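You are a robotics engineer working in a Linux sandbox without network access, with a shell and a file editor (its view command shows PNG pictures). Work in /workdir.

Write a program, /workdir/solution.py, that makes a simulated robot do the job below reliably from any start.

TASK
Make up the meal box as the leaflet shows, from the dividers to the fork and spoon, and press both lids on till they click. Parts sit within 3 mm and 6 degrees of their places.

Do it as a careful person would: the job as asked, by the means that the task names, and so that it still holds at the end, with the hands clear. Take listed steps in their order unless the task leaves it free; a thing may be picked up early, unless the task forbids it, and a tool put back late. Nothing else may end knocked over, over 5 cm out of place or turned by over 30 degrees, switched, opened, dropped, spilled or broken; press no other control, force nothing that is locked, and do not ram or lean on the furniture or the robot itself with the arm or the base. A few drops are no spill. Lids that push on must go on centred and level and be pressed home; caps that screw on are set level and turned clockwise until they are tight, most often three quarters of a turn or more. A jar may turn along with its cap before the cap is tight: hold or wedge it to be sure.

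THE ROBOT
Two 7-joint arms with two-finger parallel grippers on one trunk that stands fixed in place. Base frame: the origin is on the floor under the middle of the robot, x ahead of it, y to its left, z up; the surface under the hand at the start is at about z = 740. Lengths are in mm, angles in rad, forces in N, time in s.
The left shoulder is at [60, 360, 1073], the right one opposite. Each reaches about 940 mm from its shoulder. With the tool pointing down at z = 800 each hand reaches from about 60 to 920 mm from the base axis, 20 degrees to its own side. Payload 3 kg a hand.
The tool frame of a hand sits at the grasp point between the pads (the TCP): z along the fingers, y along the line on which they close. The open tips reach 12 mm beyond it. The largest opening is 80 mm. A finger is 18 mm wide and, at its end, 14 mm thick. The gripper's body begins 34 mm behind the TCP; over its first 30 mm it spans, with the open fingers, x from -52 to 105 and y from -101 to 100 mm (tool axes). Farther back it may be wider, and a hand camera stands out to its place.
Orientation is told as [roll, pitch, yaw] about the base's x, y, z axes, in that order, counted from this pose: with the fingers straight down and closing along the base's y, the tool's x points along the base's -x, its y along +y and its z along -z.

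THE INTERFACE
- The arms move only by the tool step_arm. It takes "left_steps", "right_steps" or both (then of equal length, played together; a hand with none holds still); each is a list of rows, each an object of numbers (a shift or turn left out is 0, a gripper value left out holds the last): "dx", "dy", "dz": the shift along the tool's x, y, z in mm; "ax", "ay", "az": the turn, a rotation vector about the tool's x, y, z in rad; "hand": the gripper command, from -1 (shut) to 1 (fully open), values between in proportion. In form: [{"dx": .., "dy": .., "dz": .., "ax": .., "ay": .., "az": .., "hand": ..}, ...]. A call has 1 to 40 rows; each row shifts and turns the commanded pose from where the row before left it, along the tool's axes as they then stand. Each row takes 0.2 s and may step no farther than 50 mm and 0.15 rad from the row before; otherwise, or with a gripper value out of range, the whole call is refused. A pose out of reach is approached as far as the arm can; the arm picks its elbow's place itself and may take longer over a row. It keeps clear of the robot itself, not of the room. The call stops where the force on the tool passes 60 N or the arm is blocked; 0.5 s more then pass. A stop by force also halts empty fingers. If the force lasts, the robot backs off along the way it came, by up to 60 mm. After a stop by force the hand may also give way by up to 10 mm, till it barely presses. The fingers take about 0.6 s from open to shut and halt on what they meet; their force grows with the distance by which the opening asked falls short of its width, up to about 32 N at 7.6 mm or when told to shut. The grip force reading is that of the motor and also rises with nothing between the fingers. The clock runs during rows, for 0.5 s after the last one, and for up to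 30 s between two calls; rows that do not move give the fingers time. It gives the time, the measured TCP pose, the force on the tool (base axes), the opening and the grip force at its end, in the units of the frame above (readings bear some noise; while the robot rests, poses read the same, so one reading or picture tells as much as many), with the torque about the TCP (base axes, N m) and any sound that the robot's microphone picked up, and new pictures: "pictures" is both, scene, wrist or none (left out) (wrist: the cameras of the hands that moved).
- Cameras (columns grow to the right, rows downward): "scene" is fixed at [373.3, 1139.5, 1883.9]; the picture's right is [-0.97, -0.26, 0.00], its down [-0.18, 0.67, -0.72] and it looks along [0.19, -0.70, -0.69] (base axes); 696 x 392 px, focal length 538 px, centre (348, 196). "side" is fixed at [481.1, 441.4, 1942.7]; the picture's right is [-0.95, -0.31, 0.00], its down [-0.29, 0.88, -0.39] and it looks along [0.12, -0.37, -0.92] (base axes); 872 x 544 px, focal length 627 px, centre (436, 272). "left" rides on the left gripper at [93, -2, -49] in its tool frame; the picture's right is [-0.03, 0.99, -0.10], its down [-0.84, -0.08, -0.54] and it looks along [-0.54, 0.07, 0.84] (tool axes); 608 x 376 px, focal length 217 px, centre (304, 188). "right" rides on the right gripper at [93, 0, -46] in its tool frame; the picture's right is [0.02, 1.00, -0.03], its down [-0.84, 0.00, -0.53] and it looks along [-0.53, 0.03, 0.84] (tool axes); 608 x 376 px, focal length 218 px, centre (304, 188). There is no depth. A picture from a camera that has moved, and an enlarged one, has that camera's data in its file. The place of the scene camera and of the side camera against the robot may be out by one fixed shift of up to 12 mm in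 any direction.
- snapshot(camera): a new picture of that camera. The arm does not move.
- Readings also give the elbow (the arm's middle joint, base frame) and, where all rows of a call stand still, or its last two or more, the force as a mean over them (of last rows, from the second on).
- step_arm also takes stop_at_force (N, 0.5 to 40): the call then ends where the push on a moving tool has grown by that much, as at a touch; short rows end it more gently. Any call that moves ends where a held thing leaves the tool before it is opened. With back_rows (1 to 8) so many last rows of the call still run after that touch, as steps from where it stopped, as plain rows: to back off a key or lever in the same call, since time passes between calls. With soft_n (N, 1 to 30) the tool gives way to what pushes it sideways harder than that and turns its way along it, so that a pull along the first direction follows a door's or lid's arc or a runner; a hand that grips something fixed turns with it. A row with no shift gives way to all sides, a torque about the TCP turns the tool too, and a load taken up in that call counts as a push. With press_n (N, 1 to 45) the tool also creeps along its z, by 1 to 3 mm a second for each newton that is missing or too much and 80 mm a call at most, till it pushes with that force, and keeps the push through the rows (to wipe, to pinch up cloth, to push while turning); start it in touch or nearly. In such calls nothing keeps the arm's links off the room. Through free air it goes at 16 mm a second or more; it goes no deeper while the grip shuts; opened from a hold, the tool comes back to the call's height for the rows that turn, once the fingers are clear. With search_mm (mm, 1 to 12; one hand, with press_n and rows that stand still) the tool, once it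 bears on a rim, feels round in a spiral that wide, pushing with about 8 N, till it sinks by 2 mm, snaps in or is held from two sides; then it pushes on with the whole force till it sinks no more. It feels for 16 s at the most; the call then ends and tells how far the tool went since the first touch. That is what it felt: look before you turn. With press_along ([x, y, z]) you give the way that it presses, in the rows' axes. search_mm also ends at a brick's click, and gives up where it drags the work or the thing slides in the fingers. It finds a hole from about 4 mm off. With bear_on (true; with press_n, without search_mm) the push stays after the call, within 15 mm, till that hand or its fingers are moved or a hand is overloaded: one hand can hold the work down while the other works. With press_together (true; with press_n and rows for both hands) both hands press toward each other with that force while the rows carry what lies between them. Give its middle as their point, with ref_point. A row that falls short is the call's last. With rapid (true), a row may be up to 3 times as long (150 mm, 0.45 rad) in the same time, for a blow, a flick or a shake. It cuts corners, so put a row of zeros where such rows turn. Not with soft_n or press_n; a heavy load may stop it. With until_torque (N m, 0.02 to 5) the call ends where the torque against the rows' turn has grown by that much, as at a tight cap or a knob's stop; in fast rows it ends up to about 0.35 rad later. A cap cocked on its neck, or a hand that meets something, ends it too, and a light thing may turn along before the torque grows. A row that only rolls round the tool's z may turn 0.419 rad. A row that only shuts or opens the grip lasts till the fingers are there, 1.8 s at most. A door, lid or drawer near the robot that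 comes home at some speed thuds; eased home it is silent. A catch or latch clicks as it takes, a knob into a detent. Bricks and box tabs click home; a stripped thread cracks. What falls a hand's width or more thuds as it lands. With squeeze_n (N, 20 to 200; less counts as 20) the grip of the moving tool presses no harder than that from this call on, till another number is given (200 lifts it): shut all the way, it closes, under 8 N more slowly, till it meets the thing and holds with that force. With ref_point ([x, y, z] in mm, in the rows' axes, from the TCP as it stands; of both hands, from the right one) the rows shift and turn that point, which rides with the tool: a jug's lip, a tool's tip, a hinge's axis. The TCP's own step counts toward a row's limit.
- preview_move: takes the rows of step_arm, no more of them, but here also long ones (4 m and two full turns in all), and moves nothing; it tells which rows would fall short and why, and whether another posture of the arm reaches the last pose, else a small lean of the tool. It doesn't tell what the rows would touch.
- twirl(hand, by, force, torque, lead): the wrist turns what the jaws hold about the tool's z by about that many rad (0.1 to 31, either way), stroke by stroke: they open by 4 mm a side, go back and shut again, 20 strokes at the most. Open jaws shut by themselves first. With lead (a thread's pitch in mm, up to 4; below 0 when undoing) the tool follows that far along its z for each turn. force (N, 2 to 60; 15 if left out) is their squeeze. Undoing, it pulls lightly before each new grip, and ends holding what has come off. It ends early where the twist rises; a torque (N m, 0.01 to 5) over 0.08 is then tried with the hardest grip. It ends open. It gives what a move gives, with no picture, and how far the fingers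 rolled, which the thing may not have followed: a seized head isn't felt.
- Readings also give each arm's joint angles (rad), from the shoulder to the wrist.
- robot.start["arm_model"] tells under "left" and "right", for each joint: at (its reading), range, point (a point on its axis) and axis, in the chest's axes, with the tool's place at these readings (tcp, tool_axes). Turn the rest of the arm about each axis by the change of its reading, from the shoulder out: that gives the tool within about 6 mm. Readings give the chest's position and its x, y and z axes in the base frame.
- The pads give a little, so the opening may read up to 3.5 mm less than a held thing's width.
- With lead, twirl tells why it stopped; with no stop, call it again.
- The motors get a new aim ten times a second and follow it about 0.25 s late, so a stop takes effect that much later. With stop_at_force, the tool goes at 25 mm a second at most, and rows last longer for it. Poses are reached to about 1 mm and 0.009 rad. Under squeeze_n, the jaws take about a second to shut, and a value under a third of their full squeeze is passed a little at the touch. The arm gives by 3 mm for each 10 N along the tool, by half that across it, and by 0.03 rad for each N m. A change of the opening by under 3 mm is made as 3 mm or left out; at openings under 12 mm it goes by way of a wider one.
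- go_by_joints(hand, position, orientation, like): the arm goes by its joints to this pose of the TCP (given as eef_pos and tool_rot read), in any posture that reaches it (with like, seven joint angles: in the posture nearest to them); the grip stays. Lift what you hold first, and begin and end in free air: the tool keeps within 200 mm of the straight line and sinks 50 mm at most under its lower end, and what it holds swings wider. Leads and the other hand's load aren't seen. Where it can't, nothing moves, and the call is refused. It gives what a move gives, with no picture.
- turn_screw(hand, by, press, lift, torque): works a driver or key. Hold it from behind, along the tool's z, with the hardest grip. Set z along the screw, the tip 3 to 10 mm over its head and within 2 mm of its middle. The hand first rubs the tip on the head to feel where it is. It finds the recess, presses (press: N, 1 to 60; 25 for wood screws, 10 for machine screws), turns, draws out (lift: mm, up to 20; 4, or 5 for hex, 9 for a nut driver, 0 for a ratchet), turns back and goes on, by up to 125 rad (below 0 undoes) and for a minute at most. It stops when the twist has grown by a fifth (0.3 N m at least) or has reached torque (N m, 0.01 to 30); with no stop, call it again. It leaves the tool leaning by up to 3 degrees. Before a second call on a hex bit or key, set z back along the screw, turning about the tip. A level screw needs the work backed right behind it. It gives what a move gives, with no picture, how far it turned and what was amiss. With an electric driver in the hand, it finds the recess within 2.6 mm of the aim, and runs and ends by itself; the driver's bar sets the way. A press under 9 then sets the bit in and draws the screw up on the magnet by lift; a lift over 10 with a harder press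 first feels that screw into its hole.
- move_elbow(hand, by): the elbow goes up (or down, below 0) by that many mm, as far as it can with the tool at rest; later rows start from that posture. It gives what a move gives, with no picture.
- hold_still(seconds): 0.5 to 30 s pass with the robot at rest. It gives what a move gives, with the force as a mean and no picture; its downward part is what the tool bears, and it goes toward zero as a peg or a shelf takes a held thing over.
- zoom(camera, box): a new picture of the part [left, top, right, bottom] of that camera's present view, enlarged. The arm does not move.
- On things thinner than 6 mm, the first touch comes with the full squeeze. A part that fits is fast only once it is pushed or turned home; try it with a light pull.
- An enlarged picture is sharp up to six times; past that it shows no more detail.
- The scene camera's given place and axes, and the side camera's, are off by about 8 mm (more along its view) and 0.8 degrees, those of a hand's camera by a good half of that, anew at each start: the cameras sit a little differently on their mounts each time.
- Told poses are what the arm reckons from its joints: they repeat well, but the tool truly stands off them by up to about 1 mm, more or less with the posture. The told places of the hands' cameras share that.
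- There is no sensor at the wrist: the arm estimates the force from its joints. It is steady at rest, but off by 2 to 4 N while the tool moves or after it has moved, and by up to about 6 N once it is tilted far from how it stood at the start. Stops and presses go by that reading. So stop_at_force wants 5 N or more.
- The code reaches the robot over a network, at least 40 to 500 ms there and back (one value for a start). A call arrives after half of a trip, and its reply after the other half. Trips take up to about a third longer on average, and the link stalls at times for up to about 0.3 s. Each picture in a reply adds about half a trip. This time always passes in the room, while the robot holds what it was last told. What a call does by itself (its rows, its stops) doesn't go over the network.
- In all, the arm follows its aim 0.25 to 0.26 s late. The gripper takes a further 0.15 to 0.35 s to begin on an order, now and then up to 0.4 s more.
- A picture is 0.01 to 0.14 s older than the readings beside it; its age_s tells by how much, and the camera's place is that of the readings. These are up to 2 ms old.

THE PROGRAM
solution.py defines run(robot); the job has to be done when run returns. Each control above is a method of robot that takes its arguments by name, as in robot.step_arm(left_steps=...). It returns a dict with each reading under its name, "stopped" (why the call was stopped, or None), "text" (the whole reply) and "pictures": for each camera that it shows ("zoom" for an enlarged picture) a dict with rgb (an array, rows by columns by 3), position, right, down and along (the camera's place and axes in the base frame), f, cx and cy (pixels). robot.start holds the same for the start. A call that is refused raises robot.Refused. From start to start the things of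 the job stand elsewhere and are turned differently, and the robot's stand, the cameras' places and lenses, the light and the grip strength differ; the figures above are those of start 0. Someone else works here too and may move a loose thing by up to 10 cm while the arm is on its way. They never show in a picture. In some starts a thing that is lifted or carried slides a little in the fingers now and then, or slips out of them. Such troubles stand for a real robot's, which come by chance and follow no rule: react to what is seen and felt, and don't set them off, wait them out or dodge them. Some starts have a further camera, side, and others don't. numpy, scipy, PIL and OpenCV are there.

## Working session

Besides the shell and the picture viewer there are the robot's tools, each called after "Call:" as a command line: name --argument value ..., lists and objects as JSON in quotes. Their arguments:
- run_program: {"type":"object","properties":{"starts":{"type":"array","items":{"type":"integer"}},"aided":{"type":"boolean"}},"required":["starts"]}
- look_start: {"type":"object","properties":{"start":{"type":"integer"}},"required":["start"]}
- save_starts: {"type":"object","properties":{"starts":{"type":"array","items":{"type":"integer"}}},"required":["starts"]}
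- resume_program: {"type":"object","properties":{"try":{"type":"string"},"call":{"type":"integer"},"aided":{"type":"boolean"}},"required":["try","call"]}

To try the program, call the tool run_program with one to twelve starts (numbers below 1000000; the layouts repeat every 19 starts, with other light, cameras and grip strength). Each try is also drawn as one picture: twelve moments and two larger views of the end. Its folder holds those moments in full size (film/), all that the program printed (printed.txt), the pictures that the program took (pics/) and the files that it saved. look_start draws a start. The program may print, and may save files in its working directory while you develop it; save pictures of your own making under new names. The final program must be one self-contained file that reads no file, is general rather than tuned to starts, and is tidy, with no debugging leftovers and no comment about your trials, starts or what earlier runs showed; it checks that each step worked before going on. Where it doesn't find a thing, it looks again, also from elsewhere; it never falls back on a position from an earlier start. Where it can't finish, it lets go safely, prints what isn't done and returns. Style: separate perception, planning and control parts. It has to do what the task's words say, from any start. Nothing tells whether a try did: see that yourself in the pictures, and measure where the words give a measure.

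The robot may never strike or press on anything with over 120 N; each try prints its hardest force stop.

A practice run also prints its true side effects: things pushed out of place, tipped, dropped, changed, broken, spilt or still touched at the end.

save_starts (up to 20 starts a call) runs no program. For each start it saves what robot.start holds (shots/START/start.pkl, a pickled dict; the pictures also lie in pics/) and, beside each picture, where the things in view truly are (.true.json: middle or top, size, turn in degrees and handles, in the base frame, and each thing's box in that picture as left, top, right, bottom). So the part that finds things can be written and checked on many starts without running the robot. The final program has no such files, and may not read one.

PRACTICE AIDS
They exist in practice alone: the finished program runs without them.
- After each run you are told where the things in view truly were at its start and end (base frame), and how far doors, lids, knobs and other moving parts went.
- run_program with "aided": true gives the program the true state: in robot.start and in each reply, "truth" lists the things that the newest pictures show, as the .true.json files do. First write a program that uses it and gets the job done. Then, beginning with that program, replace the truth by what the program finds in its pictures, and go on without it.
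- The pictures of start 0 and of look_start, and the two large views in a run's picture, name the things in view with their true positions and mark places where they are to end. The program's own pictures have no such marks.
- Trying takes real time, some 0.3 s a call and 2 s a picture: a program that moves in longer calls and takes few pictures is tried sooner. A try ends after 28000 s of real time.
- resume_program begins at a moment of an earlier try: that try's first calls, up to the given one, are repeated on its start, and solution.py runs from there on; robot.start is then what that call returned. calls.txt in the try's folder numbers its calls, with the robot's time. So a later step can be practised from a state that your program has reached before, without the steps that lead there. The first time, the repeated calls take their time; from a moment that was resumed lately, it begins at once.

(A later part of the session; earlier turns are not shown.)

```bash
cd /workdir; mkdir -p dev; cat > dev/summ.py <<'E'
import pickle,json,glob,sys
import numpy as np
for i in range(20):
    s=pickle.load(open(f'shots/{i}/start.pkl','rb'))
    th={}
    for f in glob.glob(f'shots/{i}/pics/*.true.json'):
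        for t in json.load(open(f))['things']:
            th[(t['name'],tuple(t['centre']))]=t
    print('==',i,list(s['pictures']),s['left_eef_pos'],s['right_eef_pos'],s['left_tool_rot'],s['right_tool_rot'],s['chest position'],s['pictures']['scene']['position'],s['pictures']['side']['position'])
    for k in sorted(th):
        t=th[k];print('   %-16s'%t['name'],t['centre'],t['size'],t['yaw'],t['tilt'],t['foot_top_z'],{a:b for a,b in t.items() if a not in('name','centre','size','yaw','tilt','foot_top_z','box')} or '')
E
python3 dev/summ.py
```

```text
== 0 ['scene', 'right', 'left', 'side'] [458.1, 726.9, 980.0] [509.0, -228.6, 1031.5] [0.002, 0.0, -0.004] [0.0, 0.0, 0.0] [-0.0, 0.0, 1072.8] [ 373.3 1139.5 1883.9] [ 481.1  441.4 1942.7]
   long divider     [903.0, 163.0, 761.0] [189.0, 11.0, 25.0] -97.0 0 [749.0, 774.0] 
   meal box         [695.0, -69.0, 755.0] [196.0, 180.0, 30.0] -15.0 0 [740.0, 770.0] 
   meal box lid     [782.0, -345.0, 778.0] [203.0, 187.0, 58.0] 98.0 0 [749.0, 807.0] 
   meal lid board   [709.0, -332.0, 749.0] [260.0, 305.0, 18.0] -96.0 0 [740.0, 758.0] 
   rice tub         [700.0, 270.0, 771.0] [57.0, 93.0, 44.0] -153.0 0 [749.0, 793.0] 
   sauce pot        [774.0, 347.0, 766.0] [44.0, 44.0, 34.0] 79.0 0 [749.0, 783.0] 
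   sauce pot lid    [661.0, 408.0, 752.0] [51.0, 51.0, 12.0] -113.0 14 [737.0, 766.0] 
   short divider    [786.0, 215.0, 761.0] [101.0, 3.0, 25.0] 98.0 0 [749.0, 774.0] 
   short divider    [837.0, 213.0, 761.0] [101.0, 3.0, 25.0] 77.0 0 [749.0, 774.0] 
   stew tub         [655.0, 162.0, 771.0] [57.0, 93.0, 44.0] 42.0 0 [749.0, 793.0] 
   takeaway fork    [652.0, -331.0, 764.0] [164.0, 25.0, 12.0] -87.0 0 [758.0, 770.0] 
   takeaway spoon   [526.0, -354.0, 745.0] [157.0, 34.0, 12.0] -104.0 0 [739.0, 752.0] 
== 1 ['scene', 'right', 'left', 'side'] [514.1, 353.3, 1063.0] [612.5, -137.1, 1026.3] [-0.002, 0.0, 0.0] [0.0, 0.0, 0.0] [-0.0, -0.2, 1073.0] [ 241.9  725.9 1902.6] [ 654.7 -207.  1819.3]
   divider board    [724.0, 397.0, 753.0] [236.0, 314.0, 17.0] -86.0 0 [744.0, 761.0] 
   long divider     [868.0, 415.0, 766.0] [186.0, 11.0, 25.0] 94.0 0 [753.0, 778.0] 
   meal box         [801.0, 61.0, 759.0] [193.0, 177.0, 29.0] -118.0 0 [744.0, 774.0] 
   meal box lid     [873.0, -288.0, 782.0] [200.0, 184.0, 57.0] -11.0 4 [745.0, 819.0] 
   meal lid board   [770.0, -249.0, 753.0] [253.0, 314.0, 18.0] -80.0 0 [744.0, 762.0] 
   rice tub         [682.0, 361.0, 775.0] [56.0, 91.0, 43.0] 19.0 0 [753.0, 797.0] 
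   sauce pot        [781.0, 462.0, 770.0] [43.0, 43.0, 33.0] -149.0 0 [753.0, 787.0] 
   sauce pot lid    [645.0, 480.0, 759.0] [50.0, 50.0, 12.0] 133.0 0 [753.0, 766.0] 
   short divider    [745.0, 361.0, 766.0] [99.0, 3.0, 25.0] 91.0 0 [753.0, 778.0] 
   short divider    [811.0, 358.0, 766.0] [99.0, 3.0, 25.0] 94.0 0 [753.0, 778.0] 
   stew tub         [636.0, 240.0, 771.0] [56.0, 91.0, 43.0] -58.0 8 [743.0, 798.0] 
   takeaway fork    [705.0, -254.0, 768.0] [162.0, 25.0, 12.0] -78.0 0 [762.0, 774.0] 
   takeaway spoon   [639.0, -255.0, 768.0] [154.0, 34.0, 12.0] 92.0 0 [761.0, 774.0] 
== 2 ['scene', 'right', 'left', 'side'] [495.3, 311.4, 1019.7] [518.7, -104.9, 1061.7] [0.0, 0.0, 0.0] [0.0, 0.0, -0.002] [-0.0, 0.2, 1073.1] [ 645.3 -529.2 1641.7] [ 868.5   54.2 1894.8]
   divider board    [660.0, 446.0, 756.0] [249.0, 332.0, 18.0] -80.0 0 [747.0, 765.0] 
   long divider     [709.0, 565.0, 770.0] [196.0, 11.0, 26.0] -57.0 0 [757.0, 783.0] 
   meal box         [812.0, 186.0, 763.0] [203.0, 187.0, 31.0] 63.0 0 [747.0, 779.0] 
   meal box lid     [900.0, -120.0, 787.0] [211.0, 194.0, 60.0] 3.0 0 [756.0, 817.0] 
   meal lid board   [762.0, -151.0, 756.0] [230.0, 341.0, 18.0] -77.0 0 [747.0, 765.0] 
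   rice tub         [564.0, 361.0, 780.0] [60.0, 97.0, 46.0] -63.0 0 [757.0, 802.0] 
   sauce pot        [652.0, 461.0, 774.0] [46.0, 46.0, 35.0] -159.0 0 [757.0, 792.0] 
   sauce pot lid    [595.0, 621.0, 754.0] [53.0, 53.0, 13.0] -11.0 0 [747.0, 760.0] 
   short divider    [704.0, 407.0, 770.0] [105.0, 3.0, 26.0] 100.0 0 [757.0, 783.0] 
   short divider    [755.0, 415.0, 770.0] [105.0, 3.0, 26.0] 100.0 0 [757.0, 783.0] 
   stew tub         [525.0, 473.0, 780.0] [60.0, 97.0, 46.0] -145.0 0 [757.0, 802.0] 
   takeaway fork    [702.0, -159.0, 768.0] [171.0, 26.0, 12.0] 116.0 4 [756.0, 780.0] 
   takeaway spoon   [616.0, -262.0, 757.0] [163.0, 36.0, 13.0] 143.0 4 [745.0, 769.0] 
== 3 ['scene', 'right', 'left', 'side'] [391.8, 426.7, 1037.6] [652.9, -4.1, 1078.9] [0.002, 0.002, -0.002] [0.0, 0.0, 0.0] [-0.1, -0.1, 1073.0] [ 432.6  721.  1667.4] [ 233.4  316.  2136.7]
   divider board    [618.0, 521.0, 751.0] [240.0, 320.0, 17.0] -83.0 0 [742.0, 759.0] 
   long divider     [609.0, 473.0, 764.0] [189.0, 11.0, 25.0] -97.0 0 [751.0, 776.0] 
   meal box         [782.0, 246.0, 757.0] [196.0, 180.0, 30.0] 80.0 0 [742.0, 772.0] 
   meal box lid     [861.0, -148.0, 781.0] [203.0, 187.0, 58.0] -15.0 0 [752.0, 809.0] 
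   meal lid board   [790.0, -103.0, 752.0] [251.0, 317.0, 19.0] -94.0 0 [742.0, 761.0] 
   rice tub         [706.0, 618.0, 773.0] [57.0, 93.0, 44.0] -28.0 0 [751.0, 795.0] 
   sauce pot        [603.0, 610.0, 768.0] [44.0, 44.0, 34.0] -165.0 0 [751.0, 785.0] 
   sauce pot lid    [481.0, 605.0, 758.0] [51.0, 51.0, 12.0] -83.0 0 [751.0, 764.0] 
   short divider    [659.0, 481.0, 764.0] [101.0, 3.0, 25.0] 97.0 0 [751.0, 776.0] 
   short divider    [691.0, 486.0, 764.0] [101.0, 3.0, 25.0] 88.0 0 [751.0, 776.0] 
   stew tub         [507.0, 405.0, 773.0] [57.0, 93.0, 44.0] -156.0 0 [751.0, 795.0] 
   takeaway fork    [723.0, -111.0, 767.0] [164.0, 25.0, 12.0] -104.0 0 [761.0, 773.0] 
   takeaway spoon   [659.0, -13.0, 760.0] [157.0, 34.0, 12.0] -96.0 3 [750.0, 769.0] 
== 4 ['scene', 'right', 'left', 'side'] [529.0, 368.5, 1046.6] [502.9, -155.6, 1029.1] [0.0, -0.002, 0.0] [0.0, 0.0, 0.0] [0.1, -0.1, 1073.0] [ 469.9  828.8 1991.6] [ 400.8 -113.6 1849.2]
   divider board    [668.0, 388.0, 749.0] [222.0, 296.0, 16.0] -71.0 0 [741.0, 756.0] 
   long divider     [863.0, 360.0, 752.0] [175.0, 10.0, 23.0] 98.0 0 [741.0, 764.0] 
   meal box         [790.0, 76.0, 755.0] [181.0, 166.0, 28.0] -121.0 0 [741.0, 768.0] 
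   meal box lid     [871.0, -329.0, 774.0] [188.0, 173.0, 54.0] -157.0 3 [741.0, 808.0] 
   meal lid board   [763.0, -250.0, 750.0] [225.0, 311.0, 19.0] -86.0 0 [741.0, 759.0] 
   rice tub         [561.0, 265.0, 769.0] [53.0, 86.0, 41.0] -85.0 0 [749.0, 790.0] 
   sauce pot        [679.0, 483.0, 765.0] [41.0, 41.0, 31.0] -92.0 0 [749.0, 780.0] 
   sauce pot lid    [576.0, 445.0, 755.0] [47.0, 47.0, 12.0] -43.0 0 [749.0, 761.0] 
   short divider    [725.0, 370.0, 761.0] [93.0, 3.0, 23.0] 119.0 0 [749.0, 772.0] 
   short divider    [763.0, 389.0, 761.0] [93.0, 3.0, 23.0] 113.0 0 [749.0, 772.0] 
   stew tub         [565.0, 367.0, 769.0] [53.0, 86.0, 41.0] 87.0 0 [749.0, 790.0] 
   takeaway fork    [693.0, -247.0, 765.0] [152.0, 23.0, 11.0] 95.0 0 [759.0, 770.0] 
   takeaway spoon   [638.0, -366.0, 757.0] [145.0, 32.0, 11.0] 101.0 9 [741.0, 774.0] 
== 5 ['scene', 'right', 'left', 'side'] [514.2, 153.8, 987.6] [615.7, -322.1, 1075.9] [0.0, 0.0, 0.0] [0.0, 0.0, 0.002] [0.1, 0.0, 1072.9] [ 501.8  558.1 1560.3] [ 418.6   83.7 2151.7]
   divider board    [749.0, 155.0, 745.0] [244.0, 325.0, 17.0] -98.0 0 [736.0, 754.0] 
   long divider     [915.0, 180.0, 758.0] [192.0, 11.0, 25.0] 52.0 0 [746.0, 771.0] 
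   meal box         [807.0, -132.0, 752.0] [199.0, 183.0, 30.0] 144.0 0 [736.0, 767.0] 
   meal box lid     [793.0, -394.0, 774.0] [206.0, 190.0, 59.0] -13.0 0 [745.0, 804.0] 
   meal lid board   [715.0, -442.0, 745.0] [238.0, 336.0, 17.0] -96.0 0 [736.0, 753.0] 
   rice tub         [618.0, 182.0, 768.0] [58.0, 94.0, 45.0] 139.0 0 [746.0, 790.0] 
   sauce pot        [616.0, 277.0, 763.0] [45.0, 45.0, 35.0] -87.0 0 [746.0, 780.0] 
   sauce pot lid    [777.0, 323.0, 743.0] [52.0, 52.0, 13.0] -179.0 0 [736.0, 749.0] 
   short divider    [752.0, 116.0, 758.0] [103.0, 3.0, 25.0] 94.0 0 [746.0, 771.0] 
   short divider    [814.0, 94.0, 758.0] [103.0, 3.0, 25.0] 83.0 0 [746.0, 771.0] 
   stew tub         [630.0, 64.0, 768.0] [58.0, 94.0, 45.0] -171.0 0 [746.0, 790.0] 
   takeaway fork    [646.0, -435.0, 759.0] [167.0, 25.0, 12.0] 84.0 0 [752.0, 765.0] 
   takeaway spoon   [563.0, -322.0, 744.0] [159.0, 35.0, 12.0] 56.0 9 [733.0, 755.0] 
== 6 ['scene', 'right', 'left', 'side'] [491.0, 375.0, 991.4] [576.4, -35.9, 1050.4] [0.0, 0.0, 0.0] [0.0, 0.0, 0.0] [0.1, -0.1, 1073.2] [ 791.1 -590.1 1591.5] [ 461.7 -307.6 2162.3]
   divider board    [687.0, 441.0, 745.0] [253.0, 337.0, 18.0] -96.0 0 [736.0, 754.0] 
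   long divider     [814.0, 536.0, 759.0] [199.0, 12.0, 26.0] 49.0 0 [746.0, 772.0] 
   meal box         [831.0, 148.0, 752.0] [206.0, 190.0, 32.0] 114.0 0 [736.0, 768.0] 
   meal box lid     [868.0, -225.0, 773.0] [214.0, 197.0, 61.0] -119.0 3 [736.0, 811.0] 
   meal lid board   [755.0, -157.0, 745.0] [230.0, 335.0, 17.0] -82.0 0 [736.0, 754.0] 
   rice tub         [560.0, 340.0, 769.0] [60.0, 98.0, 46.0] 12.0 0 [746.0, 792.0] 
   sauce pot        [621.0, 593.0, 759.0] [46.0, 46.0, 36.0] -61.0 17 [732.0, 786.0] 
   sauce pot lid    [579.0, 541.0, 752.0] [54.0, 54.0, 13.0] 54.0 0 [746.0, 759.0] 
   short divider    [695.0, 391.0, 759.0] [106.0, 3.0, 26.0] 88.0 0 [746.0, 772.0] 
   short divider    [771.0, 384.0, 759.0] [106.0, 3.0, 26.0] 84.0 0 [746.0, 772.0] 
   stew tub         [602.0, 443.0, 769.0] [60.0, 98.0, 46.0] 98.0 0 [746.0, 792.0] 
   takeaway fork    [689.0, -171.0, 760.0] [173.0, 26.0, 13.0] -85.0 0 [753.0, 766.0] 
   takeaway spoon   [603.0, -171.0, 756.0] [165.0, 36.0, 13.0] 89.0 3 [745.0, 768.0] 
== 7 ['scene', 'right', 'left', 'side'] [624.5, 229.3, 1029.3] [512.9, -226.4, 1087.7] [0.0, 0.0, 0.002] [0.0, 0.0, 0.002] [0.1, 0.1, 1073.0] [ 679.5 -785.5 1517.2] [ 573.7 -252.9 1844. ]
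   divider board    [705.0, 226.0, 749.0] [226.0, 301.0, 16.0] -73.0 0 [741.0, 757.0] 
   long divider     [864.0, 280.0, 760.0] [178.0, 10.0, 24.0] 6.0 5 [741.0, 779.0] 
   meal box         [782.0, -23.0, 755.0] [184.0, 169.0, 28.0] 98.0 0 [741.0, 769.0] 
   meal box lid     [842.0, -297.0, 777.0] [191.0, 176.0, 55.0] 91.0 0 [750.0, 805.0] 
   meal lid board   [728.0, -299.0, 750.0] [232.0, 301.0, 18.0] -83.0 0 [741.0, 759.0] 
   rice tub         [649.0, 117.0, 770.0] [54.0, 87.0, 41.0] -78.0 0 [750.0, 791.0] 
   sauce pot        [778.0, 361.0, 766.0] [41.0, 41.0, 32.0] 10.0 0 [750.0, 782.0] 
   sauce pot lid    [554.0, 265.0, 755.0] [48.0, 48.0, 12.0] -28.0 0 [750.0, 761.0] 
   short divider    [733.0, 183.0, 761.0] [95.0, 3.0, 24.0] 104.0 0 [750.0, 773.0] 
   short divider    [793.0, 209.0, 761.0] [95.0, 3.0, 24.0] 107.0 0 [750.0, 773.0] 
   stew tub         [615.0, 199.0, 770.0] [54.0, 87.0, 41.0] -70.0 0 [750.0, 791.0] 
   takeaway fork    [653.0, -300.0, 765.0] [155.0, 24.0, 11.0] 88.0 2 [758.0, 771.0] 
   takeaway spoon   [615.0, -394.0, 758.0] [148.0, 32.0, 12.0] -81.0 7 [743.0, 772.0] 
== 8 ['scene', 'right', 'left', 'side'] [641.0, 252.4, 979.1] [543.1, -222.6, 1000.8] [0.0, 0.0, 0.0] [0.0, 0.0, 0.0] [-0.0, 0.1, 1072.9] [ 747.3 -705.7 1469.8] [ 501.5 -190.4 1777.5]
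   divider board    [714.0, 231.0, 745.0] [259.0, 345.0, 18.0] -86.0 0 [735.0, 754.0] 
   long divider     [859.0, 241.0, 759.0] [204.0, 12.0, 27.0] 94.0 0 [745.0, 772.0] 
   meal box         [799.0, -57.0, 752.0] [211.0, 194.0, 32.0] -95.0 0 [735.0, 768.0] 
   meal box lid     [861.0, -293.0, 774.0] [219.0, 202.0, 63.0] 3.0 3 [735.0, 812.0] 
   meal lid board   [735.0, -341.0, 744.0] [232.0, 344.0, 17.0] -89.0 0 [735.0, 753.0] 
   rice tub         [580.0, 117.0, 769.0] [62.0, 100.0, 47.0] 177.0 0 [745.0, 793.0] 
   sauce pot        [566.0, 267.0, 764.0] [47.0, 47.0, 37.0] 5.0 0 [745.0, 782.0] 
   sauce pot lid    [668.0, 388.0, 742.0] [55.0, 55.0, 13.0] -131.0 0 [735.0, 749.0] 
   short divider    [735.0, 195.0, 759.0] [109.0, 3.0, 27.0] 86.0 0 [745.0, 772.0] 
   short divider    [793.0, 176.0, 759.0] [109.0, 3.0, 27.0] 95.0 0 [745.0, 772.0] 
   stew tub         [674.0, 179.0, 769.0] [62.0, 100.0, 47.0] 1.0 0 [745.0, 793.0] 
   takeaway fork    [662.0, -349.0, 758.0] [177.0, 27.0, 13.0] 103.0 1 [751.0, 764.0] 
   takeaway spoon   [601.0, -301.0, 757.0] [169.0, 37.0, 13.0] 98.0 4 [746.0, 767.0] 
== 9 ['scene', 'right', 'left', 'side'] [391.8, 617.3, 990.3] [548.5, -304.5, 1002.1] [0.0, 0.0, 0.0] [0.0, 0.0, 0.0] [0.1, 0.1, 1072.8] [ 269.3  927.4 1981.3] [ 763.3  -24.  2036.1]
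   long divider     [898.0, 174.0, 769.0] [192.0, 11.0, 25.0] 82.0 0 [757.0, 782.0] 
   meal box         [769.0, -125.0, 763.0] [199.0, 183.0, 31.0] 131.0 0 [748.0, 778.0] 
   meal box lid     [725.0, -471.0, 786.0] [207.0, 190.0, 59.0] -19.0 0 [756.0, 815.0] 
   meal lid board   [651.0, -415.0, 756.0] [256.0, 314.0, 18.0] -91.0 0 [748.0, 765.0] 
   rice tub         [719.0, 184.0, 779.0] [58.0, 95.0, 45.0] -147.0 0 [757.0, 802.0] 
   sauce pot        [809.0, 339.0, 765.0] [45.0, 45.0, 35.0] 44.0 0 [748.0, 782.0] 
   sauce pot lid    [725.0, 359.0, 754.0] [52.0, 52.0, 13.0] -30.0 0 [748.0, 760.0] 
   short divider    [791.0, 142.0, 769.0] [103.0, 3.0, 25.0] 82.0 0 [757.0, 782.0] 
   short divider    [853.0, 112.0, 769.0] [103.0, 3.0, 25.0] 85.0 0 [757.0, 782.0] 
   stew tub         [594.0, 78.0, 777.0] [58.0, 95.0, 45.0] 44.0 10 [746.0, 808.0] 
   takeaway fork    [581.0, -406.0, 771.0] [167.0, 25.0, 12.0] -89.0 0 [765.0, 777.0] 
   takeaway spoon   [511.0, -401.0, 767.0] [160.0, 35.0, 12.0] 70.0 4 [756.0, 779.0] 
== 10 ['scene', 'right', 'left', 'side'] [464.6, 363.0, 1011.6] [510.6, -83.4, 1020.5] [0.0, 0.002, 0.0] [0.0, 0.0, -0.002] [0.0, 0.1, 1072.9] [ 775.5 -567.3 1529.3] [ 495.1  362.3 1791.5]
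   divider board    [639.0, 411.0, 754.0] [251.0, 334.0, 18.0] -74.0 0 [746.0, 763.0] 
   long divider     [762.0, 485.0, 768.0] [197.0, 11.0, 26.0] -154.0 0 [755.0, 781.0] 
   meal box         [782.0, 130.0, 761.0] [205.0, 188.0, 31.0] 32.0 0 [746.0, 777.0] 
   meal box lid     [916.0, -147.0, 784.0] [212.0, 195.0, 61.0] 175.0 0 [754.0, 815.0] 
   meal lid board   [800.0, -157.0, 754.0] [230.0, 322.0, 17.0] -82.0 0 [746.0, 762.0] 
   rice tub         [520.0, 292.0, 778.0] [60.0, 97.0, 46.0] -140.0 0 [755.0, 801.0] 
   sauce pot        [652.0, 507.0, 773.0] [46.0, 46.0, 36.0] 64.0 0 [755.0, 791.0] 
   sauce pot lid    [550.0, 502.0, 762.0] [53.0, 53.0, 13.0] -106.0 0 [755.0, 768.0] 
   short divider    [704.0, 372.0, 768.0] [106.0, 3.0, 26.0] 110.0 0 [755.0, 781.0] 
   short divider    [737.0, 391.0, 768.0] [106.0, 3.0, 26.0] 105.0 0 [755.0, 781.0] 
   stew tub         [568.0, 381.0, 778.0] [60.0, 97.0, 46.0] 90.0 0 [755.0, 801.0] 
   takeaway fork    [748.0, -162.0, 766.0] [172.0, 26.0, 12.0] -97.0 4 [754.0, 777.0] 
   takeaway spoon   [642.0, -155.0, 759.0] [164.0, 36.0, 13.0] -113.0 9 [740.0, 778.0] 
== 11 ['scene', 'right', 'left', 'side'] [630.3, 121.3, 1013.9] [523.1, -343.5, 1079.3] [0.0, 0.0, 0.0] [0.0, 0.0, 0.0] [-0.1, 0.1, 1072.9] [ 635.9 1002.3 2164. ] [ 445.8 -406.4 1809.2]
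   divider board    [754.0, 151.0, 740.0] [231.0, 308.0, 16.0] -107.0 0 [731.0, 748.0] 
   long divider     [883.0, 135.0, 752.0] [182.0, 11.0, 24.0] -52.0 0 [740.0, 764.0] 
   meal box         [818.0, -140.0, 746.0] [189.0, 173.0, 29.0] 3.0 0 [731.0, 760.0] 
   meal box lid     [794.0, -463.0, 769.0] [195.0, 180.0, 56.0] -47.0 0 [741.0, 797.0] 
   meal lid board   [704.0, -488.0, 741.0] [231.0, 334.0, 19.0] -92.0 0 [731.0, 751.0] 
   rice tub         [702.0, 159.0, 761.0] [55.0, 89.0, 42.0] 76.0 0 [740.0, 782.0] 
   sauce pot        [771.0, 241.0, 756.0] [42.0, 42.0, 33.0] -30.0 0 [740.0, 773.0] 
   sauce pot lid    [617.0, 247.0, 745.0] [49.0, 49.0, 12.0] -34.0 18 [729.0, 760.0] 
   short divider    [773.0, 99.0, 752.0] [97.0, 3.0, 24.0] 73.0 0 [740.0, 764.0] 
   short divider    [828.0, 67.0, 752.0] [97.0, 3.0, 24.0] 70.0 0 [740.0, 764.0] 
   stew tub         [601.0, 18.0, 753.0] [55.0, 89.0, 42.0] -51.0 0 [731.0, 774.0] 
   takeaway fork    [634.0, -488.0, 756.0] [158.0, 24.0, 12.0] 88.0 1 [749.0, 762.0] 
   takeaway spoon   [547.0, -551.0, 749.0] [151.0, 33.0, 12.0] 54.0 9 [731.0, 766.0] 
== 12 ['scene', 'right', 'left', 'side'] [315.0, 693.6, 986.5] [410.8, -590.9, 1052.6] [0.0, 0.0, 0.0] [0.0, 0.0, 0.0] [-0.0, 0.1, 1073.0] [ 263.3 -691.3 1707.1] [ 795.2  137.7 2116.2]
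   long divider     [800.0, 425.0, 766.0] [185.0, 11.0, 24.0] 108.0 0 [754.0, 778.0] 
   meal box         [820.0, 125.0, 760.0] [192.0, 176.0, 29.0] -33.0 0 [745.0, 774.0] 
   meal box lid     [929.0, -329.0, 781.0] [199.0, 183.0, 57.0] 156.0 3 [745.0, 816.0] 
   rice tub         [585.0, 338.0, 775.0] [56.0, 91.0, 43.0] -114.0 0 [754.0, 797.0] 
   sauce pot        [698.0, 492.0, 770.0] [43.0, 43.0, 33.0] -91.0 0 [754.0, 787.0] 
   sauce pot lid    [612.0, 499.0, 757.0] [50.0, 50.0, 12.0] -75.0 14 [745.0, 769.0] 
   short divider    [697.0, 339.0, 766.0] [99.0, 3.0, 24.0] 109.0 0 [754.0, 778.0] 
   short divider    [767.0, 368.0, 766.0] [99.0, 3.0, 24.0] 108.0 0 [754.0, 778.0] 
   stew tub         [569.0, 237.0, 775.0] [56.0, 91.0, 43.0] -129.0 0 [754.0, 797.0] 
   takeaway fork    [771.0, -264.0, 766.0] [161.0, 24.0, 12.0] -97.0 4 [754.0, 778.0] 
   takeaway spoon   [718.0, -232.0, 765.0] [154.0, 34.0, 12.0] 103.0 5 [753.0, 777.0] 
== 13 ['scene', 'right', 'left', 'side'] [440.7, 745.0, 1006.5] [545.3, -148.5, 1053.0] [0.002, -0.002, 0.004] [0.0, 0.0, 0.0] [0.0, -0.1, 1073.0] [ 567.7 1072.5 1472.6] [ 514.2  283.2 1989.5]
   long divider     [890.0, 308.0, 767.0] [203.0, 12.0, 27.0] 77.0 0 [753.0, 780.0] 
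   meal box         [760.0, -25.0, 760.0] [210.0, 193.0, 32.0] 108.0 0 [743.0, 776.0] 
   meal box lid     [834.0, -297.0, 783.0] [218.0, 200.0, 62.0] 48.0 3 [744.0, 822.0] 
   meal lid board   [705.0, -349.0, 753.0] [242.0, 306.0, 19.0] -84.0 0 [743.0, 763.0] 
   rice tub         [614.0, 254.0, 777.0] [62.0, 100.0, 47.0] 101.0 0 [753.0, 800.0] 
   sauce pot        [777.0, 368.0, 771.0] [47.0, 47.0, 36.0] 123.0 0 [753.0, 790.0] 
   sauce pot lid    [674.0, 436.0, 750.0] [55.0, 55.0, 13.0] 86.0 0 [744.0, 757.0] 
   short divider    [764.0, 213.0, 767.0] [108.0, 3.0, 27.0] 94.0 0 [753.0, 780.0] 
   short divider    [833.0, 210.0, 767.0] [108.0, 3.0, 27.0] 93.0 0 [753.0, 780.0] 
   stew tub         [563.0, 146.0, 777.0] [62.0, 100.0, 47.0] 119.0 0 [753.0, 800.0] 
   takeaway fork    [625.0, -358.0, 769.0] [176.0, 27.0, 13.0] 94.0 1 [762.0, 775.0] 
   takeaway spoon   [568.0, -301.0, 761.0] [168.0, 37.0, 13.0] 102.0 2 [751.0, 771.0] 
== 14 ['scene', 'right', 'left', 'side'] [495.9, 193.9, 1051.3] [502.0, -245.9, 1019.4] [0.0, 0.0, 0.0] [0.0, 0.0, 0.0] [-0.1, 0.0, 1072.9] [ 567.4  737.8 1425.8] [ 533.8   11.9 1839.9]
   divider board    [758.0, 290.0, 739.0] [230.0, 306.0, 16.0] -87.0 0 [731.0, 747.0] 
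   long divider     [887.0, 297.0, 752.0] [181.0, 11.0, 24.0] 93.0 0 [740.0, 764.0] 
   meal box         [780.0, -85.0, 745.0] [188.0, 172.0, 29.0] -3.0 0 [731.0, 760.0] 
   meal box lid     [926.0, -394.0, 767.0] [194.0, 179.0, 56.0] -180.0 0 [739.0, 795.0] 
   meal lid board   [802.0, -375.0, 739.0] [260.0, 327.0, 17.0] -85.0 0 [731.0, 748.0] 
   rice tub         [615.0, 377.0, 761.0] [55.0, 89.0, 42.0] -136.0 0 [740.0, 782.0] 
   sauce pot        [810.0, 372.0, 756.0] [42.0, 42.0, 33.0] -103.0 0 [740.0, 772.0] 
   sauce pot lid    [689.0, 365.0, 746.0] [49.0, 49.0, 12.0] 52.0 0 [740.0, 752.0] 
   short divider    [775.0, 261.0, 752.0] [97.0, 3.0, 24.0] 81.0 0 [740.0, 764.0] 
   short divider    [842.0, 251.0, 752.0] [97.0, 3.0, 24.0] 93.0 0 [740.0, 764.0] 
   stew tub         [657.0, 147.0, 757.0] [55.0, 89.0, 42.0] 82.0 10 [730.0, 784.0] 
   takeaway fork    [723.0, -374.0, 753.0] [157.0, 24.0, 11.0] -82.0 0 [748.0, 759.0] 
   takeaway spoon   [640.0, -442.0, 742.0] [150.0, 33.0, 12.0] -71.0 8 [729.0, 755.0] 
== 15 ['scene', 'right', 'left', 'side'] [351.5, 662.2, 1060.5] [494.6, -186.4, 1081.5] [0.0, 0.0, 0.0] [0.0, 0.0, 0.0] [0.1, 0.1, 1073.0] [ 570.1  871.7 1709.7] [ 482.9  159.4 2002.3]
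   long divider     [861.0, 355.0, 766.0] [192.0, 11.0, 25.0] 108.0 0 [753.0, 778.0] 
   meal box         [745.0, 16.0, 759.0] [199.0, 183.0, 30.0] -153.0 0 [744.0, 774.0] 
   meal box lid     [843.0, -320.0, 783.0] [206.0, 190.0, 59.0] -75.0 0 [753.0, 812.0] 
   meal lid board   [728.0, -313.0, 753.0] [247.0, 300.0, 19.0] -98.0 0 [744.0, 763.0] 
   rice tub         [613.0, 172.0, 775.0] [58.0, 94.0, 45.0] -61.0 0 [753.0, 797.0] 
   sauce pot        [584.0, 418.0, 761.0] [45.0, 45.0, 35.0] 11.0 0 [744.0, 778.0] 
   sauce pot lid    [716.0, 434.0, 759.0] [52.0, 52.0, 13.0] -25.0 0 [753.0, 766.0] 
   short divider    [764.0, 273.0, 766.0] [103.0, 3.0, 25.0] 114.0 0 [753.0, 778.0] 
   short divider    [844.0, 282.0, 766.0] [103.0, 3.0, 25.0] 109.0 0 [753.0, 778.0] 
   stew tub         [656.0, 280.0, 775.0] [58.0, 94.0, 45.0] -86.0 0 [753.0, 797.0] 
   takeaway fork    [663.0, -304.0, 769.0] [167.0, 25.0, 12.0] -102.0 0 [763.0, 775.0] 
   takeaway spoon   [607.0, -296.0, 769.0] [159.0, 35.0, 12.0] -98.0 0 [762.0, 776.0] 
== 16 ['scene', 'right', 'left', 'side'] [574.0, 341.0, 983.6] [524.5, -218.6, 1004.7] [0.0, -0.002, 0.002] [0.0, 0.0, 0.002] [0.0, -0.2, 1073.0] [ 722.  -616.5 1631.3] [ 661.2 -359.2 2163.3]
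   divider board    [710.0, 311.0, 743.0] [256.0, 341.0, 18.0] -81.0 0 [734.0, 753.0] 
   long divider     [790.0, 357.0, 757.0] [201.0, 12.0, 27.0] 17.0 0 [744.0, 771.0] 
   meal box         [800.0, 33.0, 750.0] [209.0, 192.0, 32.0] 12.0 0 [734.0, 766.0] 
   meal box lid     [840.0, -320.0, 774.0] [216.0, 199.0, 62.0] -52.0 4 [734.0, 814.0] 
   meal lid board   [750.0, -245.0, 744.0] [226.0, 339.0, 19.0] -103.0 0 [734.0, 754.0] 
   rice tub         [620.0, 193.0, 767.0] [61.0, 99.0, 47.0] 15.0 0 [744.0, 791.0] 
   sauce pot        [601.0, 370.0, 762.0] [47.0, 47.0, 36.0] 76.0 0 [744.0, 780.0] 
   sauce pot lid    [520.0, 444.0, 741.0] [54.0, 54.0, 13.0] -30.0 0 [734.0, 748.0] 
   short divider    [736.0, 259.0, 757.0] [108.0, 3.0, 27.0] 103.0 0 [744.0, 771.0] 
   short divider    [807.0, 278.0, 757.0] [108.0, 3.0, 27.0] 99.0 0 [744.0, 771.0] 
   stew tub         [601.0, 303.0, 767.0] [61.0, 99.0, 47.0] 91.0 0 [744.0, 791.0] 
   takeaway fork    [678.0, -229.0, 760.0] [175.0, 27.0, 13.0] -103.0 0 [754.0, 766.0] 
   takeaway spoon   [571.0, -200.0, 742.0] [167.0, 37.0, 13.0] -100.0 13 [730.0, 753.0] 
== 17 ['scene', 'right', 'left', 'side'] [573.7, 226.0, 1079.5] [621.5, -217.8, 1032.1] [0.0, 0.0, 0.0] [0.0, 0.0, 0.0] [0.2, 0.1, 1073.0] [ 595.7  714.1 1594.2] [ 837.2  -18.9 1900.5]
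   divider board    [764.0, 324.0, 751.0] [225.0, 300.0, 16.0] -96.0 0 [743.0, 759.0] 
   long divider     [839.0, 458.0, 761.0] [177.0, 10.0, 23.0] 98.0 4 [743.0, 779.0] 
   meal box         [754.0, -52.0, 757.0] [184.0, 169.0, 28.0] -83.0 0 [743.0, 771.0] 
   meal box lid     [797.0, -404.0, 779.0] [191.0, 176.0, 54.0] -86.0 0 [752.0, 806.0] 
   meal lid board   [734.0, -318.0, 752.0] [230.0, 307.0, 18.0] -95.0 0 [743.0, 761.0] 
   rice tub         [697.0, 308.0, 772.0] [54.0, 87.0, 41.0] 97.0 0 [751.0, 793.0] 
   sauce pot        [754.0, 420.0, 767.0] [41.0, 41.0, 32.0] -51.0 0 [751.0, 783.0] 
   sauce pot lid    [612.0, 421.0, 754.0] [48.0, 48.0, 12.0] 127.0 15 [740.0, 768.0] 
   short divider    [776.0, 294.0, 763.0] [95.0, 3.0, 23.0] 70.0 0 [751.0, 775.0] 
   short divider    [819.0, 265.0, 763.0] [95.0, 3.0, 23.0] 76.0 0 [751.0, 775.0] 
   stew tub         [596.0, 200.0, 768.0] [54.0, 87.0, 41.0] -12.0 7 [742.0, 794.0] 
   takeaway fork    [650.0, -307.0, 763.0] [154.0, 23.0, 11.0] -81.0 4 [752.0, 774.0] 
   takeaway spoon   [853.0, -186.0, 747.0] [147.0, 32.0, 12.0] 153.0 179 [740.0, 754.0] 
== 18 ['scene', 'right', 'left', 'side'] [497.5, 444.9, 989.2] [570.6, -152.3, 1092.1] [0.0, -0.002, 0.0] [0.0, 0.0, 0.0] [-0.0, -0.1, 1073.0] [ 225.7 -906.8 1567.7] [ 501.5  374.5 1838.4]
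   divider board    [666.0, 380.0, 757.0] [225.0, 299.0, 16.0] -82.0 0 [749.0, 765.0] 
   long divider     [764.0, 451.0, 769.0] [177.0, 10.0, 23.0] -58.0 0 [757.0, 781.0] 
   meal box         [762.0, 123.0, 763.0] [183.0, 168.0, 28.0] 5.0 0 [749.0, 777.0] 
   meal box lid     [849.0, -115.0, 784.0] [190.0, 175.0, 54.0] 150.0 4 [749.0, 820.0] 
   meal lid board   [737.0, -205.0, 758.0] [236.0, 322.0, 19.0] -64.0 0 [749.0, 767.0] 
   rice tub         [530.0, 384.0, 778.0] [54.0, 87.0, 41.0] 161.0 0 [757.0, 798.0] 
   sauce pot        [664.0, 557.0, 765.0] [41.0, 41.0, 32.0] -57.0 0 [749.0, 781.0] 
   sauce pot lid    [569.0, 558.0, 755.0] [48.0, 48.0, 12.0] 127.0 0 [749.0, 761.0] 
   short divider    [692.0, 340.0, 769.0] [95.0, 3.0, 23.0] 101.0 0 [757.0, 781.0] 
   short divider    [730.0, 366.0, 769.0] [95.0, 3.0, 23.0] 96.0 0 [757.0, 781.0] 
   stew tub         [591.0, 290.0, 778.0] [54.0, 87.0, 41.0] -160.0 0 [757.0, 798.0] 
   takeaway fork    [668.0, -237.0, 773.0] [154.0, 23.0, 11.0] -62.0 0 [767.0, 779.0] 
   takeaway spoon   [600.0, -263.0, 769.0] [147.0, 32.0, 11.0] 102.0 5 [757.0, 780.0] 
== 19 ['scene', 'right', 'left', 'side'] [538.7, 254.1, 1013.0] [482.3, -180.4, 1000.1] [0.0, 0.0, 0.0] [0.0, 0.0, 0.0] [0.1, 0.0, 1073.0] [ 720.4  606.  1642.5] [ 434.6  -94.8 1825.5]
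   divider board    [781.0, 260.0, 748.0] [240.0, 320.0, 17.0] -99.0 0 [740.0, 757.0] 
   long divider     [902.0, 164.0, 761.0] [189.0, 11.0, 25.0] -99.0 0 [749.0, 774.0] 
   meal box         [696.0, -69.0, 755.0] [196.0, 180.0, 30.0] -15.0 0 [740.0, 770.0] 
   meal box lid     [782.0, -345.0, 778.0] [203.0, 187.0, 58.0] 98.0 0 [749.0, 807.0] 
   meal lid board   [709.0, -332.0, 749.0] [260.0, 305.0, 18.0] -96.0 0 [740.0, 758.0] 
   rice tub         [700.0, 271.0, 771.0] [57.0, 93.0, 44.0] -153.0 0 [749.0, 793.0] 
   sauce pot        [774.0, 347.0, 766.0] [44.0, 44.0, 34.0] 79.0 0 [749.0, 783.0] 
   sauce pot lid    [660.0, 409.0, 752.0] [51.0, 51.0, 12.0] -114.0 14 [737.0, 766.0] 
   short divider    [786.0, 215.0, 761.0] [101.0, 3.0, 25.0] 98.0 0 [749.0, 774.0] 
   short divider    [837.0, 213.0, 761.0] [101.0, 3.0, 25.0] 77.0 0 [749.0, 774.0] 
   stew tub         [655.0, 162.0, 771.0] [57.0, 93.0, 44.0] 42.0 0 [749.0, 793.0] 
   takeaway fork    [652.0, -330.0, 764.0] [164.0, 25.0, 12.0] -87.0 0 [758.0, 770.0] 
   takeaway spoon   [538.0, -353.0, 745.0] [157.0, 34.0, 12.0] -97.0 1 [739.0, 752.0] 
```

```bash
cd /workdir; cat > dev/mont.py <<'E'
import sys,cv2,numpy as np
def mont(files,out,cols=3,scale=1.0):
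    ims=[cv2.imread(f) if isinstance(f,str) else f for f in files]
    h=max(i.shape[0] for i in ims);w=max(i.shape[1] for i in ims)
    rows=(len(ims)+cols-1)//cols
    M=np.zeros((rows*h,cols*w,3),np.uint8)
    for k,i in enumerate(ims):
        r,c=divmod(k,cols);M[r*h:r*h+i.shape[0],c*w:c*w+i.shape[1]]=i
        if isinstance(files[k],str): cv2.putText(M,files[k][-32:],(c*w+4,r*h+14),0,0.45,(0,255,255),1)
    if scale!=1: M=cv2.resize(M,None,fx=scale,fy=scale,interpolation=cv2.INTER_AREA if scale<1 else cv2.INTER_CUBIC)
    cv2.imwrite(out,M)
if __name__=='__main__':
    mont(sys.argv[4:],sys.argv[1],int(sys.argv[2]),float(sys.argv[3]))
E
mkdir -p view; python3 dev/mont.py view/a.png 3 0.9 shots/{1,2,3,4,5,6,7,8,9}/pics/000_scene.png
```

```text
(no output)
```

View /workdir/view/a.png

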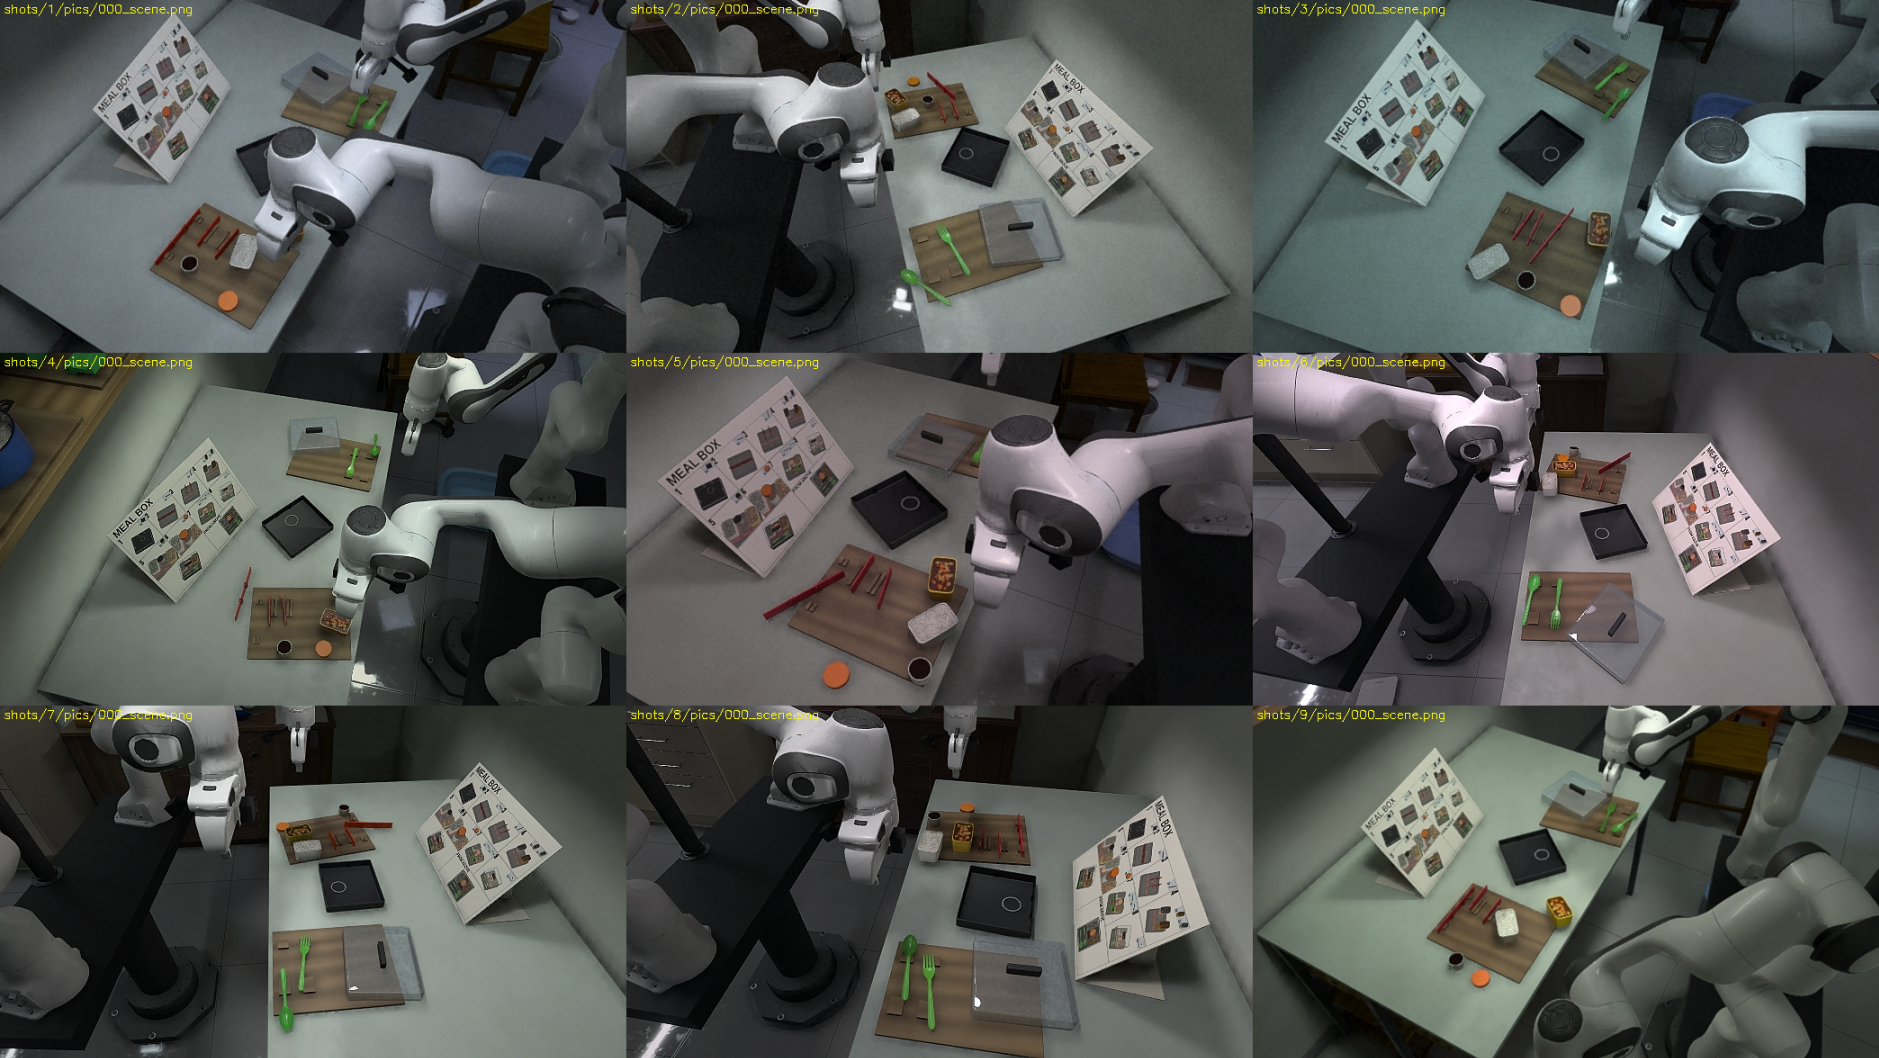

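```bash
cd /workdir; cat > dev/base.py <<'E'
import numpy as np, cv2, pickle
from scipy.spatial.transform import Rotation as Rot
R0=np.diag([-1.,1,-1])
def rpy(r): return Rot.from_euler('xyz',r).as_matrix()@R0
class Bot:
    def __init__(s,robot):
        s.r=robot; s.last=robot.start
    def pose(s,h):
        return np.array(s.last[h+'_eef_pos'],float), rpy(s.last[h+'_tool_rot'])
    def rows(s,h,p,R,step=45,turn=0.14,hand=None,frm=None):
        p0,Ra=frm or s.pose(h)
        rv=Rot.from_matrix(Ra.T@R).as_rotvec()
        n=int(max(1,np.ceil(np.linalg.norm(p-p0)/step),np.ceil(np.linalg.norm(rv)/turn)))
        out=[]
        for i in range(n):
            Ri=Ra@Rot.from_rotvec(rv*i/n).as_matrix()
            d=Ri.T@(p-p0)/n
            row=dict(zip(('dx','dy','dz','ax','ay','az'),map(float,[*d,*(rv/n)])))
            if hand is not None: row['hand']=hand
            out.append(row)
        return out
    def go(s,h,p,R,hand=None,step=45,**k):
        rows=s.rows(h,np.array(p,float),R,hand=hand,step=step)
        s.last=s.r.step_arm(**{h+'_steps':rows},**k)
        print('go',h,np.round(p,1),'->',s.last[h+'_eef_pos'],s.last[h+'_tool_rot'],s.last['stopped'],s.last[h+'_wrist_force'],s.last['t'])
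        return s.last
def proj(c,P):
    d=np.asarray(P,float)-c['position']
    z=d@c['along']
    return np.stack([c['cx']+c['f']*(d@c['right'])/z,c['cy']+c['f']*(d@c['down'])/z],-1)
E
cat dev/base.py > solution.py; cat >> solution.py <<'E'
def run(robot):
    b=Bot(robot)
    z=robot.zoom(camera='side',box=[60,10,320,280]); print(z['text']); print({k:(v.shape if k=='rgb' else v) for k,v in z['pictures']['zoom'].items()})
    r=b.go('right',[850,-80,1000],rpy([0,-0.4,0]),pictures='both'); print(r['text']); print(r.keys())
    for box in ([152,94,456,282],[100,0,304,188],[304,0,508,188],[100,188,304,376],[304,188,508,376]):
        z=robot.zoom(camera='right',box=box); print({k:(v.shape if k=='rgb' else v) for k,v in z['pictures']['zoom'].items()})
    r=b.go('right',[740,-69,900],rpy([0,0.3,0]),pictures='wrist')
    z=robot.zoom(camera='right',box=[152,30,456,330])
    r=b.go('left',[790,230,900],rpy([0,0.0,0]),pictures='wrist')
    z=robot.zoom(camera='left',box=[102,30,456,330])
    r=b.go('right',[720,-340,920],rpy([0,0.0,0]),pictures='wrist')
    z=robot.zoom(camera='right',box=[152,30,456,330])
E
```

```text
(no output)
```

Call:
run_program --starts '[0]' --aided true

```text
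start 0: the program ran to its end; ended at 13 s after 13 calls; force stops 0; side effects: none; picture: runs/002_start0/film.png
truly, at the start (base frame, mm): meal box middle [695.0, -69.0, 755.0], turned -15.0 degrees; long divider middle [903.0, 163.0, 761.0], turned -97.0 degrees; short divider middle [837.0, 213.0, 761.0], turned 77.0 degrees; short divider middle [786.0, 215.0, 761.0], turned 98.0 degrees; rice tub middle [700.0, 270.0, 771.0], turned -153.0 degrees; stew tub middle [655.0, 162.0, 771.0], turned 42.0 degrees; sauce pot middle [774.0, 347.0, 766.0], turned 79.0 degrees; takeaway fork middle [652.0, -331.0, 764.0], turned -87.0 degrees; takeaway spoon middle [526.0, -354.0, 745.0], turned -104.0 degrees; sauce pot lid middle [661.0, 408.0, 752.0], turned -113.0 degrees; meal box lid middle [782.0, -345.0, 778.0], turned 98.0 degrees; meal lid board middle [709.0, -332.0, 749.0], turned -96.0 degrees
truly, at the end (base frame, mm): meal box middle [695.0, -69.0, 755.0], turned -15.0 degrees; long divider middle [903.0, 163.0, 761.0], turned -97.0 degrees; short divider middle [837.0, 213.0, 761.0], turned 77.0 degrees; short divider middle [786.0, 215.0, 761.0], turned 98.0 degrees; rice tub middle [700.0, 270.0, 771.0], turned -153.0 degrees; stew tub middle [655.0, 162.0, 771.0], turned 42.0 degrees; sauce pot middle [774.0, 347.0, 766.0], turned 79.0 degrees; takeaway fork middle [652.0, -331.0, 764.0], turned -87.0 degrees; takeaway spoon middle [526.0, -354.0, 745.0], turned -104.0 degrees; sauce pot lid middle [661.0, 408.0, 752.0], turned -113.0 degrees; meal box lid middle [782.0, -345.0, 778.0], turned 98.0 degrees; divider board middle [781.0, 260.0, 748.0], turned -99.0 degrees; meal lid board middle [709.0, -332.0, 749.0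], turned -96.0 degrees
141.9, 434.1, 1379.9]
right_eef_pos: [850.0, -79.3, 1000.1]
right_tool_rot: [-0.002, -0.396, -0.002]
right_wrist_force: [0.1, -0.8, 0.8]
right_ft_torque: [0.19, -0.21, 0.06]
right_finger_gap: 80.0
right_grip_force: 0.0
right_joint angles: [0.318, 0.86, 0.075, 1.065, -0.257, 0.86, 0.49]
right_elbow: [337.1, -262.9, 1216.1]
right joints allow a turn about the tool's z of: [1.745, -4.363]
chest position: [-0.2, 0.0, 1072.8]
chest axes: [[1.0, 0.0, 0.0002], [0.0, 1.0, 0.0], [-0.0002, 0.0, 1.0]]
dict_keys(['stopped', 'text', 't', 'left_eef_pos', 'left_tool_rot', 'left_wrist_force', 'left_ft_torque', 'left_finger_gap', 'left_grip_force', 'left_joint angles', 'left_elbow', 'right_eef_pos', 'right_tool_rot', 'right_wrist_force', 'right_ft_torque', 'right_finger_gap', 'right_grip_force', 'right_joint angles', 'right_elbow', "right joints allow a turn about the tool's z of", 'chest position', 'chest axes', 'truth', 'pictures'])
{'position': array([ 745.4,  -78.8, 1005.8]), 'right': array([-0.0256,  0.9995,  0.0213]), 'down': array([ 0.5707, -0.0028,  0.8212]), 'along': array([ 0.8208,  0.0331, -0.5702]), 'f': 435.2, 'cx': 304.0, 'cy': 188.0, 'age_s': 0.096, 'rgb': (376, 608, 3)}
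{'position': array([ 745.2,  -79.3, 1005.8]), 'right': array([-0.0251,  0.9995,  0.0213]), 'down': array([ 0.5702, -0.0032,  0.8216]), 'along': array([ 0.8212,  0.0328, -0.5697]), 'f': 435.2, 'cx': 508.0, 'cy': 376.0, 'age_s': 0.081, 'rgb': (376, 608, 3)}
{'position': array([ 745.5,  -79.4, 1006.1]), 'right': array([-0.0249,  0.9995,  0.0216]), 'down': array([ 0.57  , -0.0035,  0.8217]), 'along': array([ 0.8213,  0.0328, -0.5696]), 'f': 435.2, 'cx': 100.0, 'cy': 376.0, 'age_s': 0.109, 'rgb': (376, 608, 3)}
{'position': array([ 745.4,  -79.4, 1006.2]), 'right': array([-0.025 ,  0.9995,  0.0216]), 'down': array([ 0.5701, -0.0035,  0.8216]), 'along': array([ 0.8212,  0.0328, -0.5697]), 'f': 435.2, 'cx': 508.0, 'cy': 0.0, 'age_s': 0.094, 'rgb': (376, 608, 3)}
{'position': array([ 745.4,  -79.4, 1006.2]), 'right': array([-0.025 ,  0.9995,  0.0216]), 'down': array([ 0.5701, -0.0035,  0.8216]), 'along': array([ 0.8212,  0.0328, -0.5698]), 'f': 435.2, 'cx': 100.0, 'cy': 0.0, 'age_s': 0.098, 'rgb': (376, 608, 3)}
go right [740 -69 900] -> [740.2, -69.5, 899.2] [0.002, 0.298, 0.005] None [0.5, -2.1, 0.8] 6.0
go left [790 230 900] -> [790.9, 230.2, 900.7] [0.003, 0.0, -0.002] None [0.5, 1.0, -0.4] 9.8
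go right [ 720 -340  920] -> [720.0, -341.2, 919.7] [0.006, 0.003, 0.005] None [-0.7, 1.7, -1.1] 12.3
```

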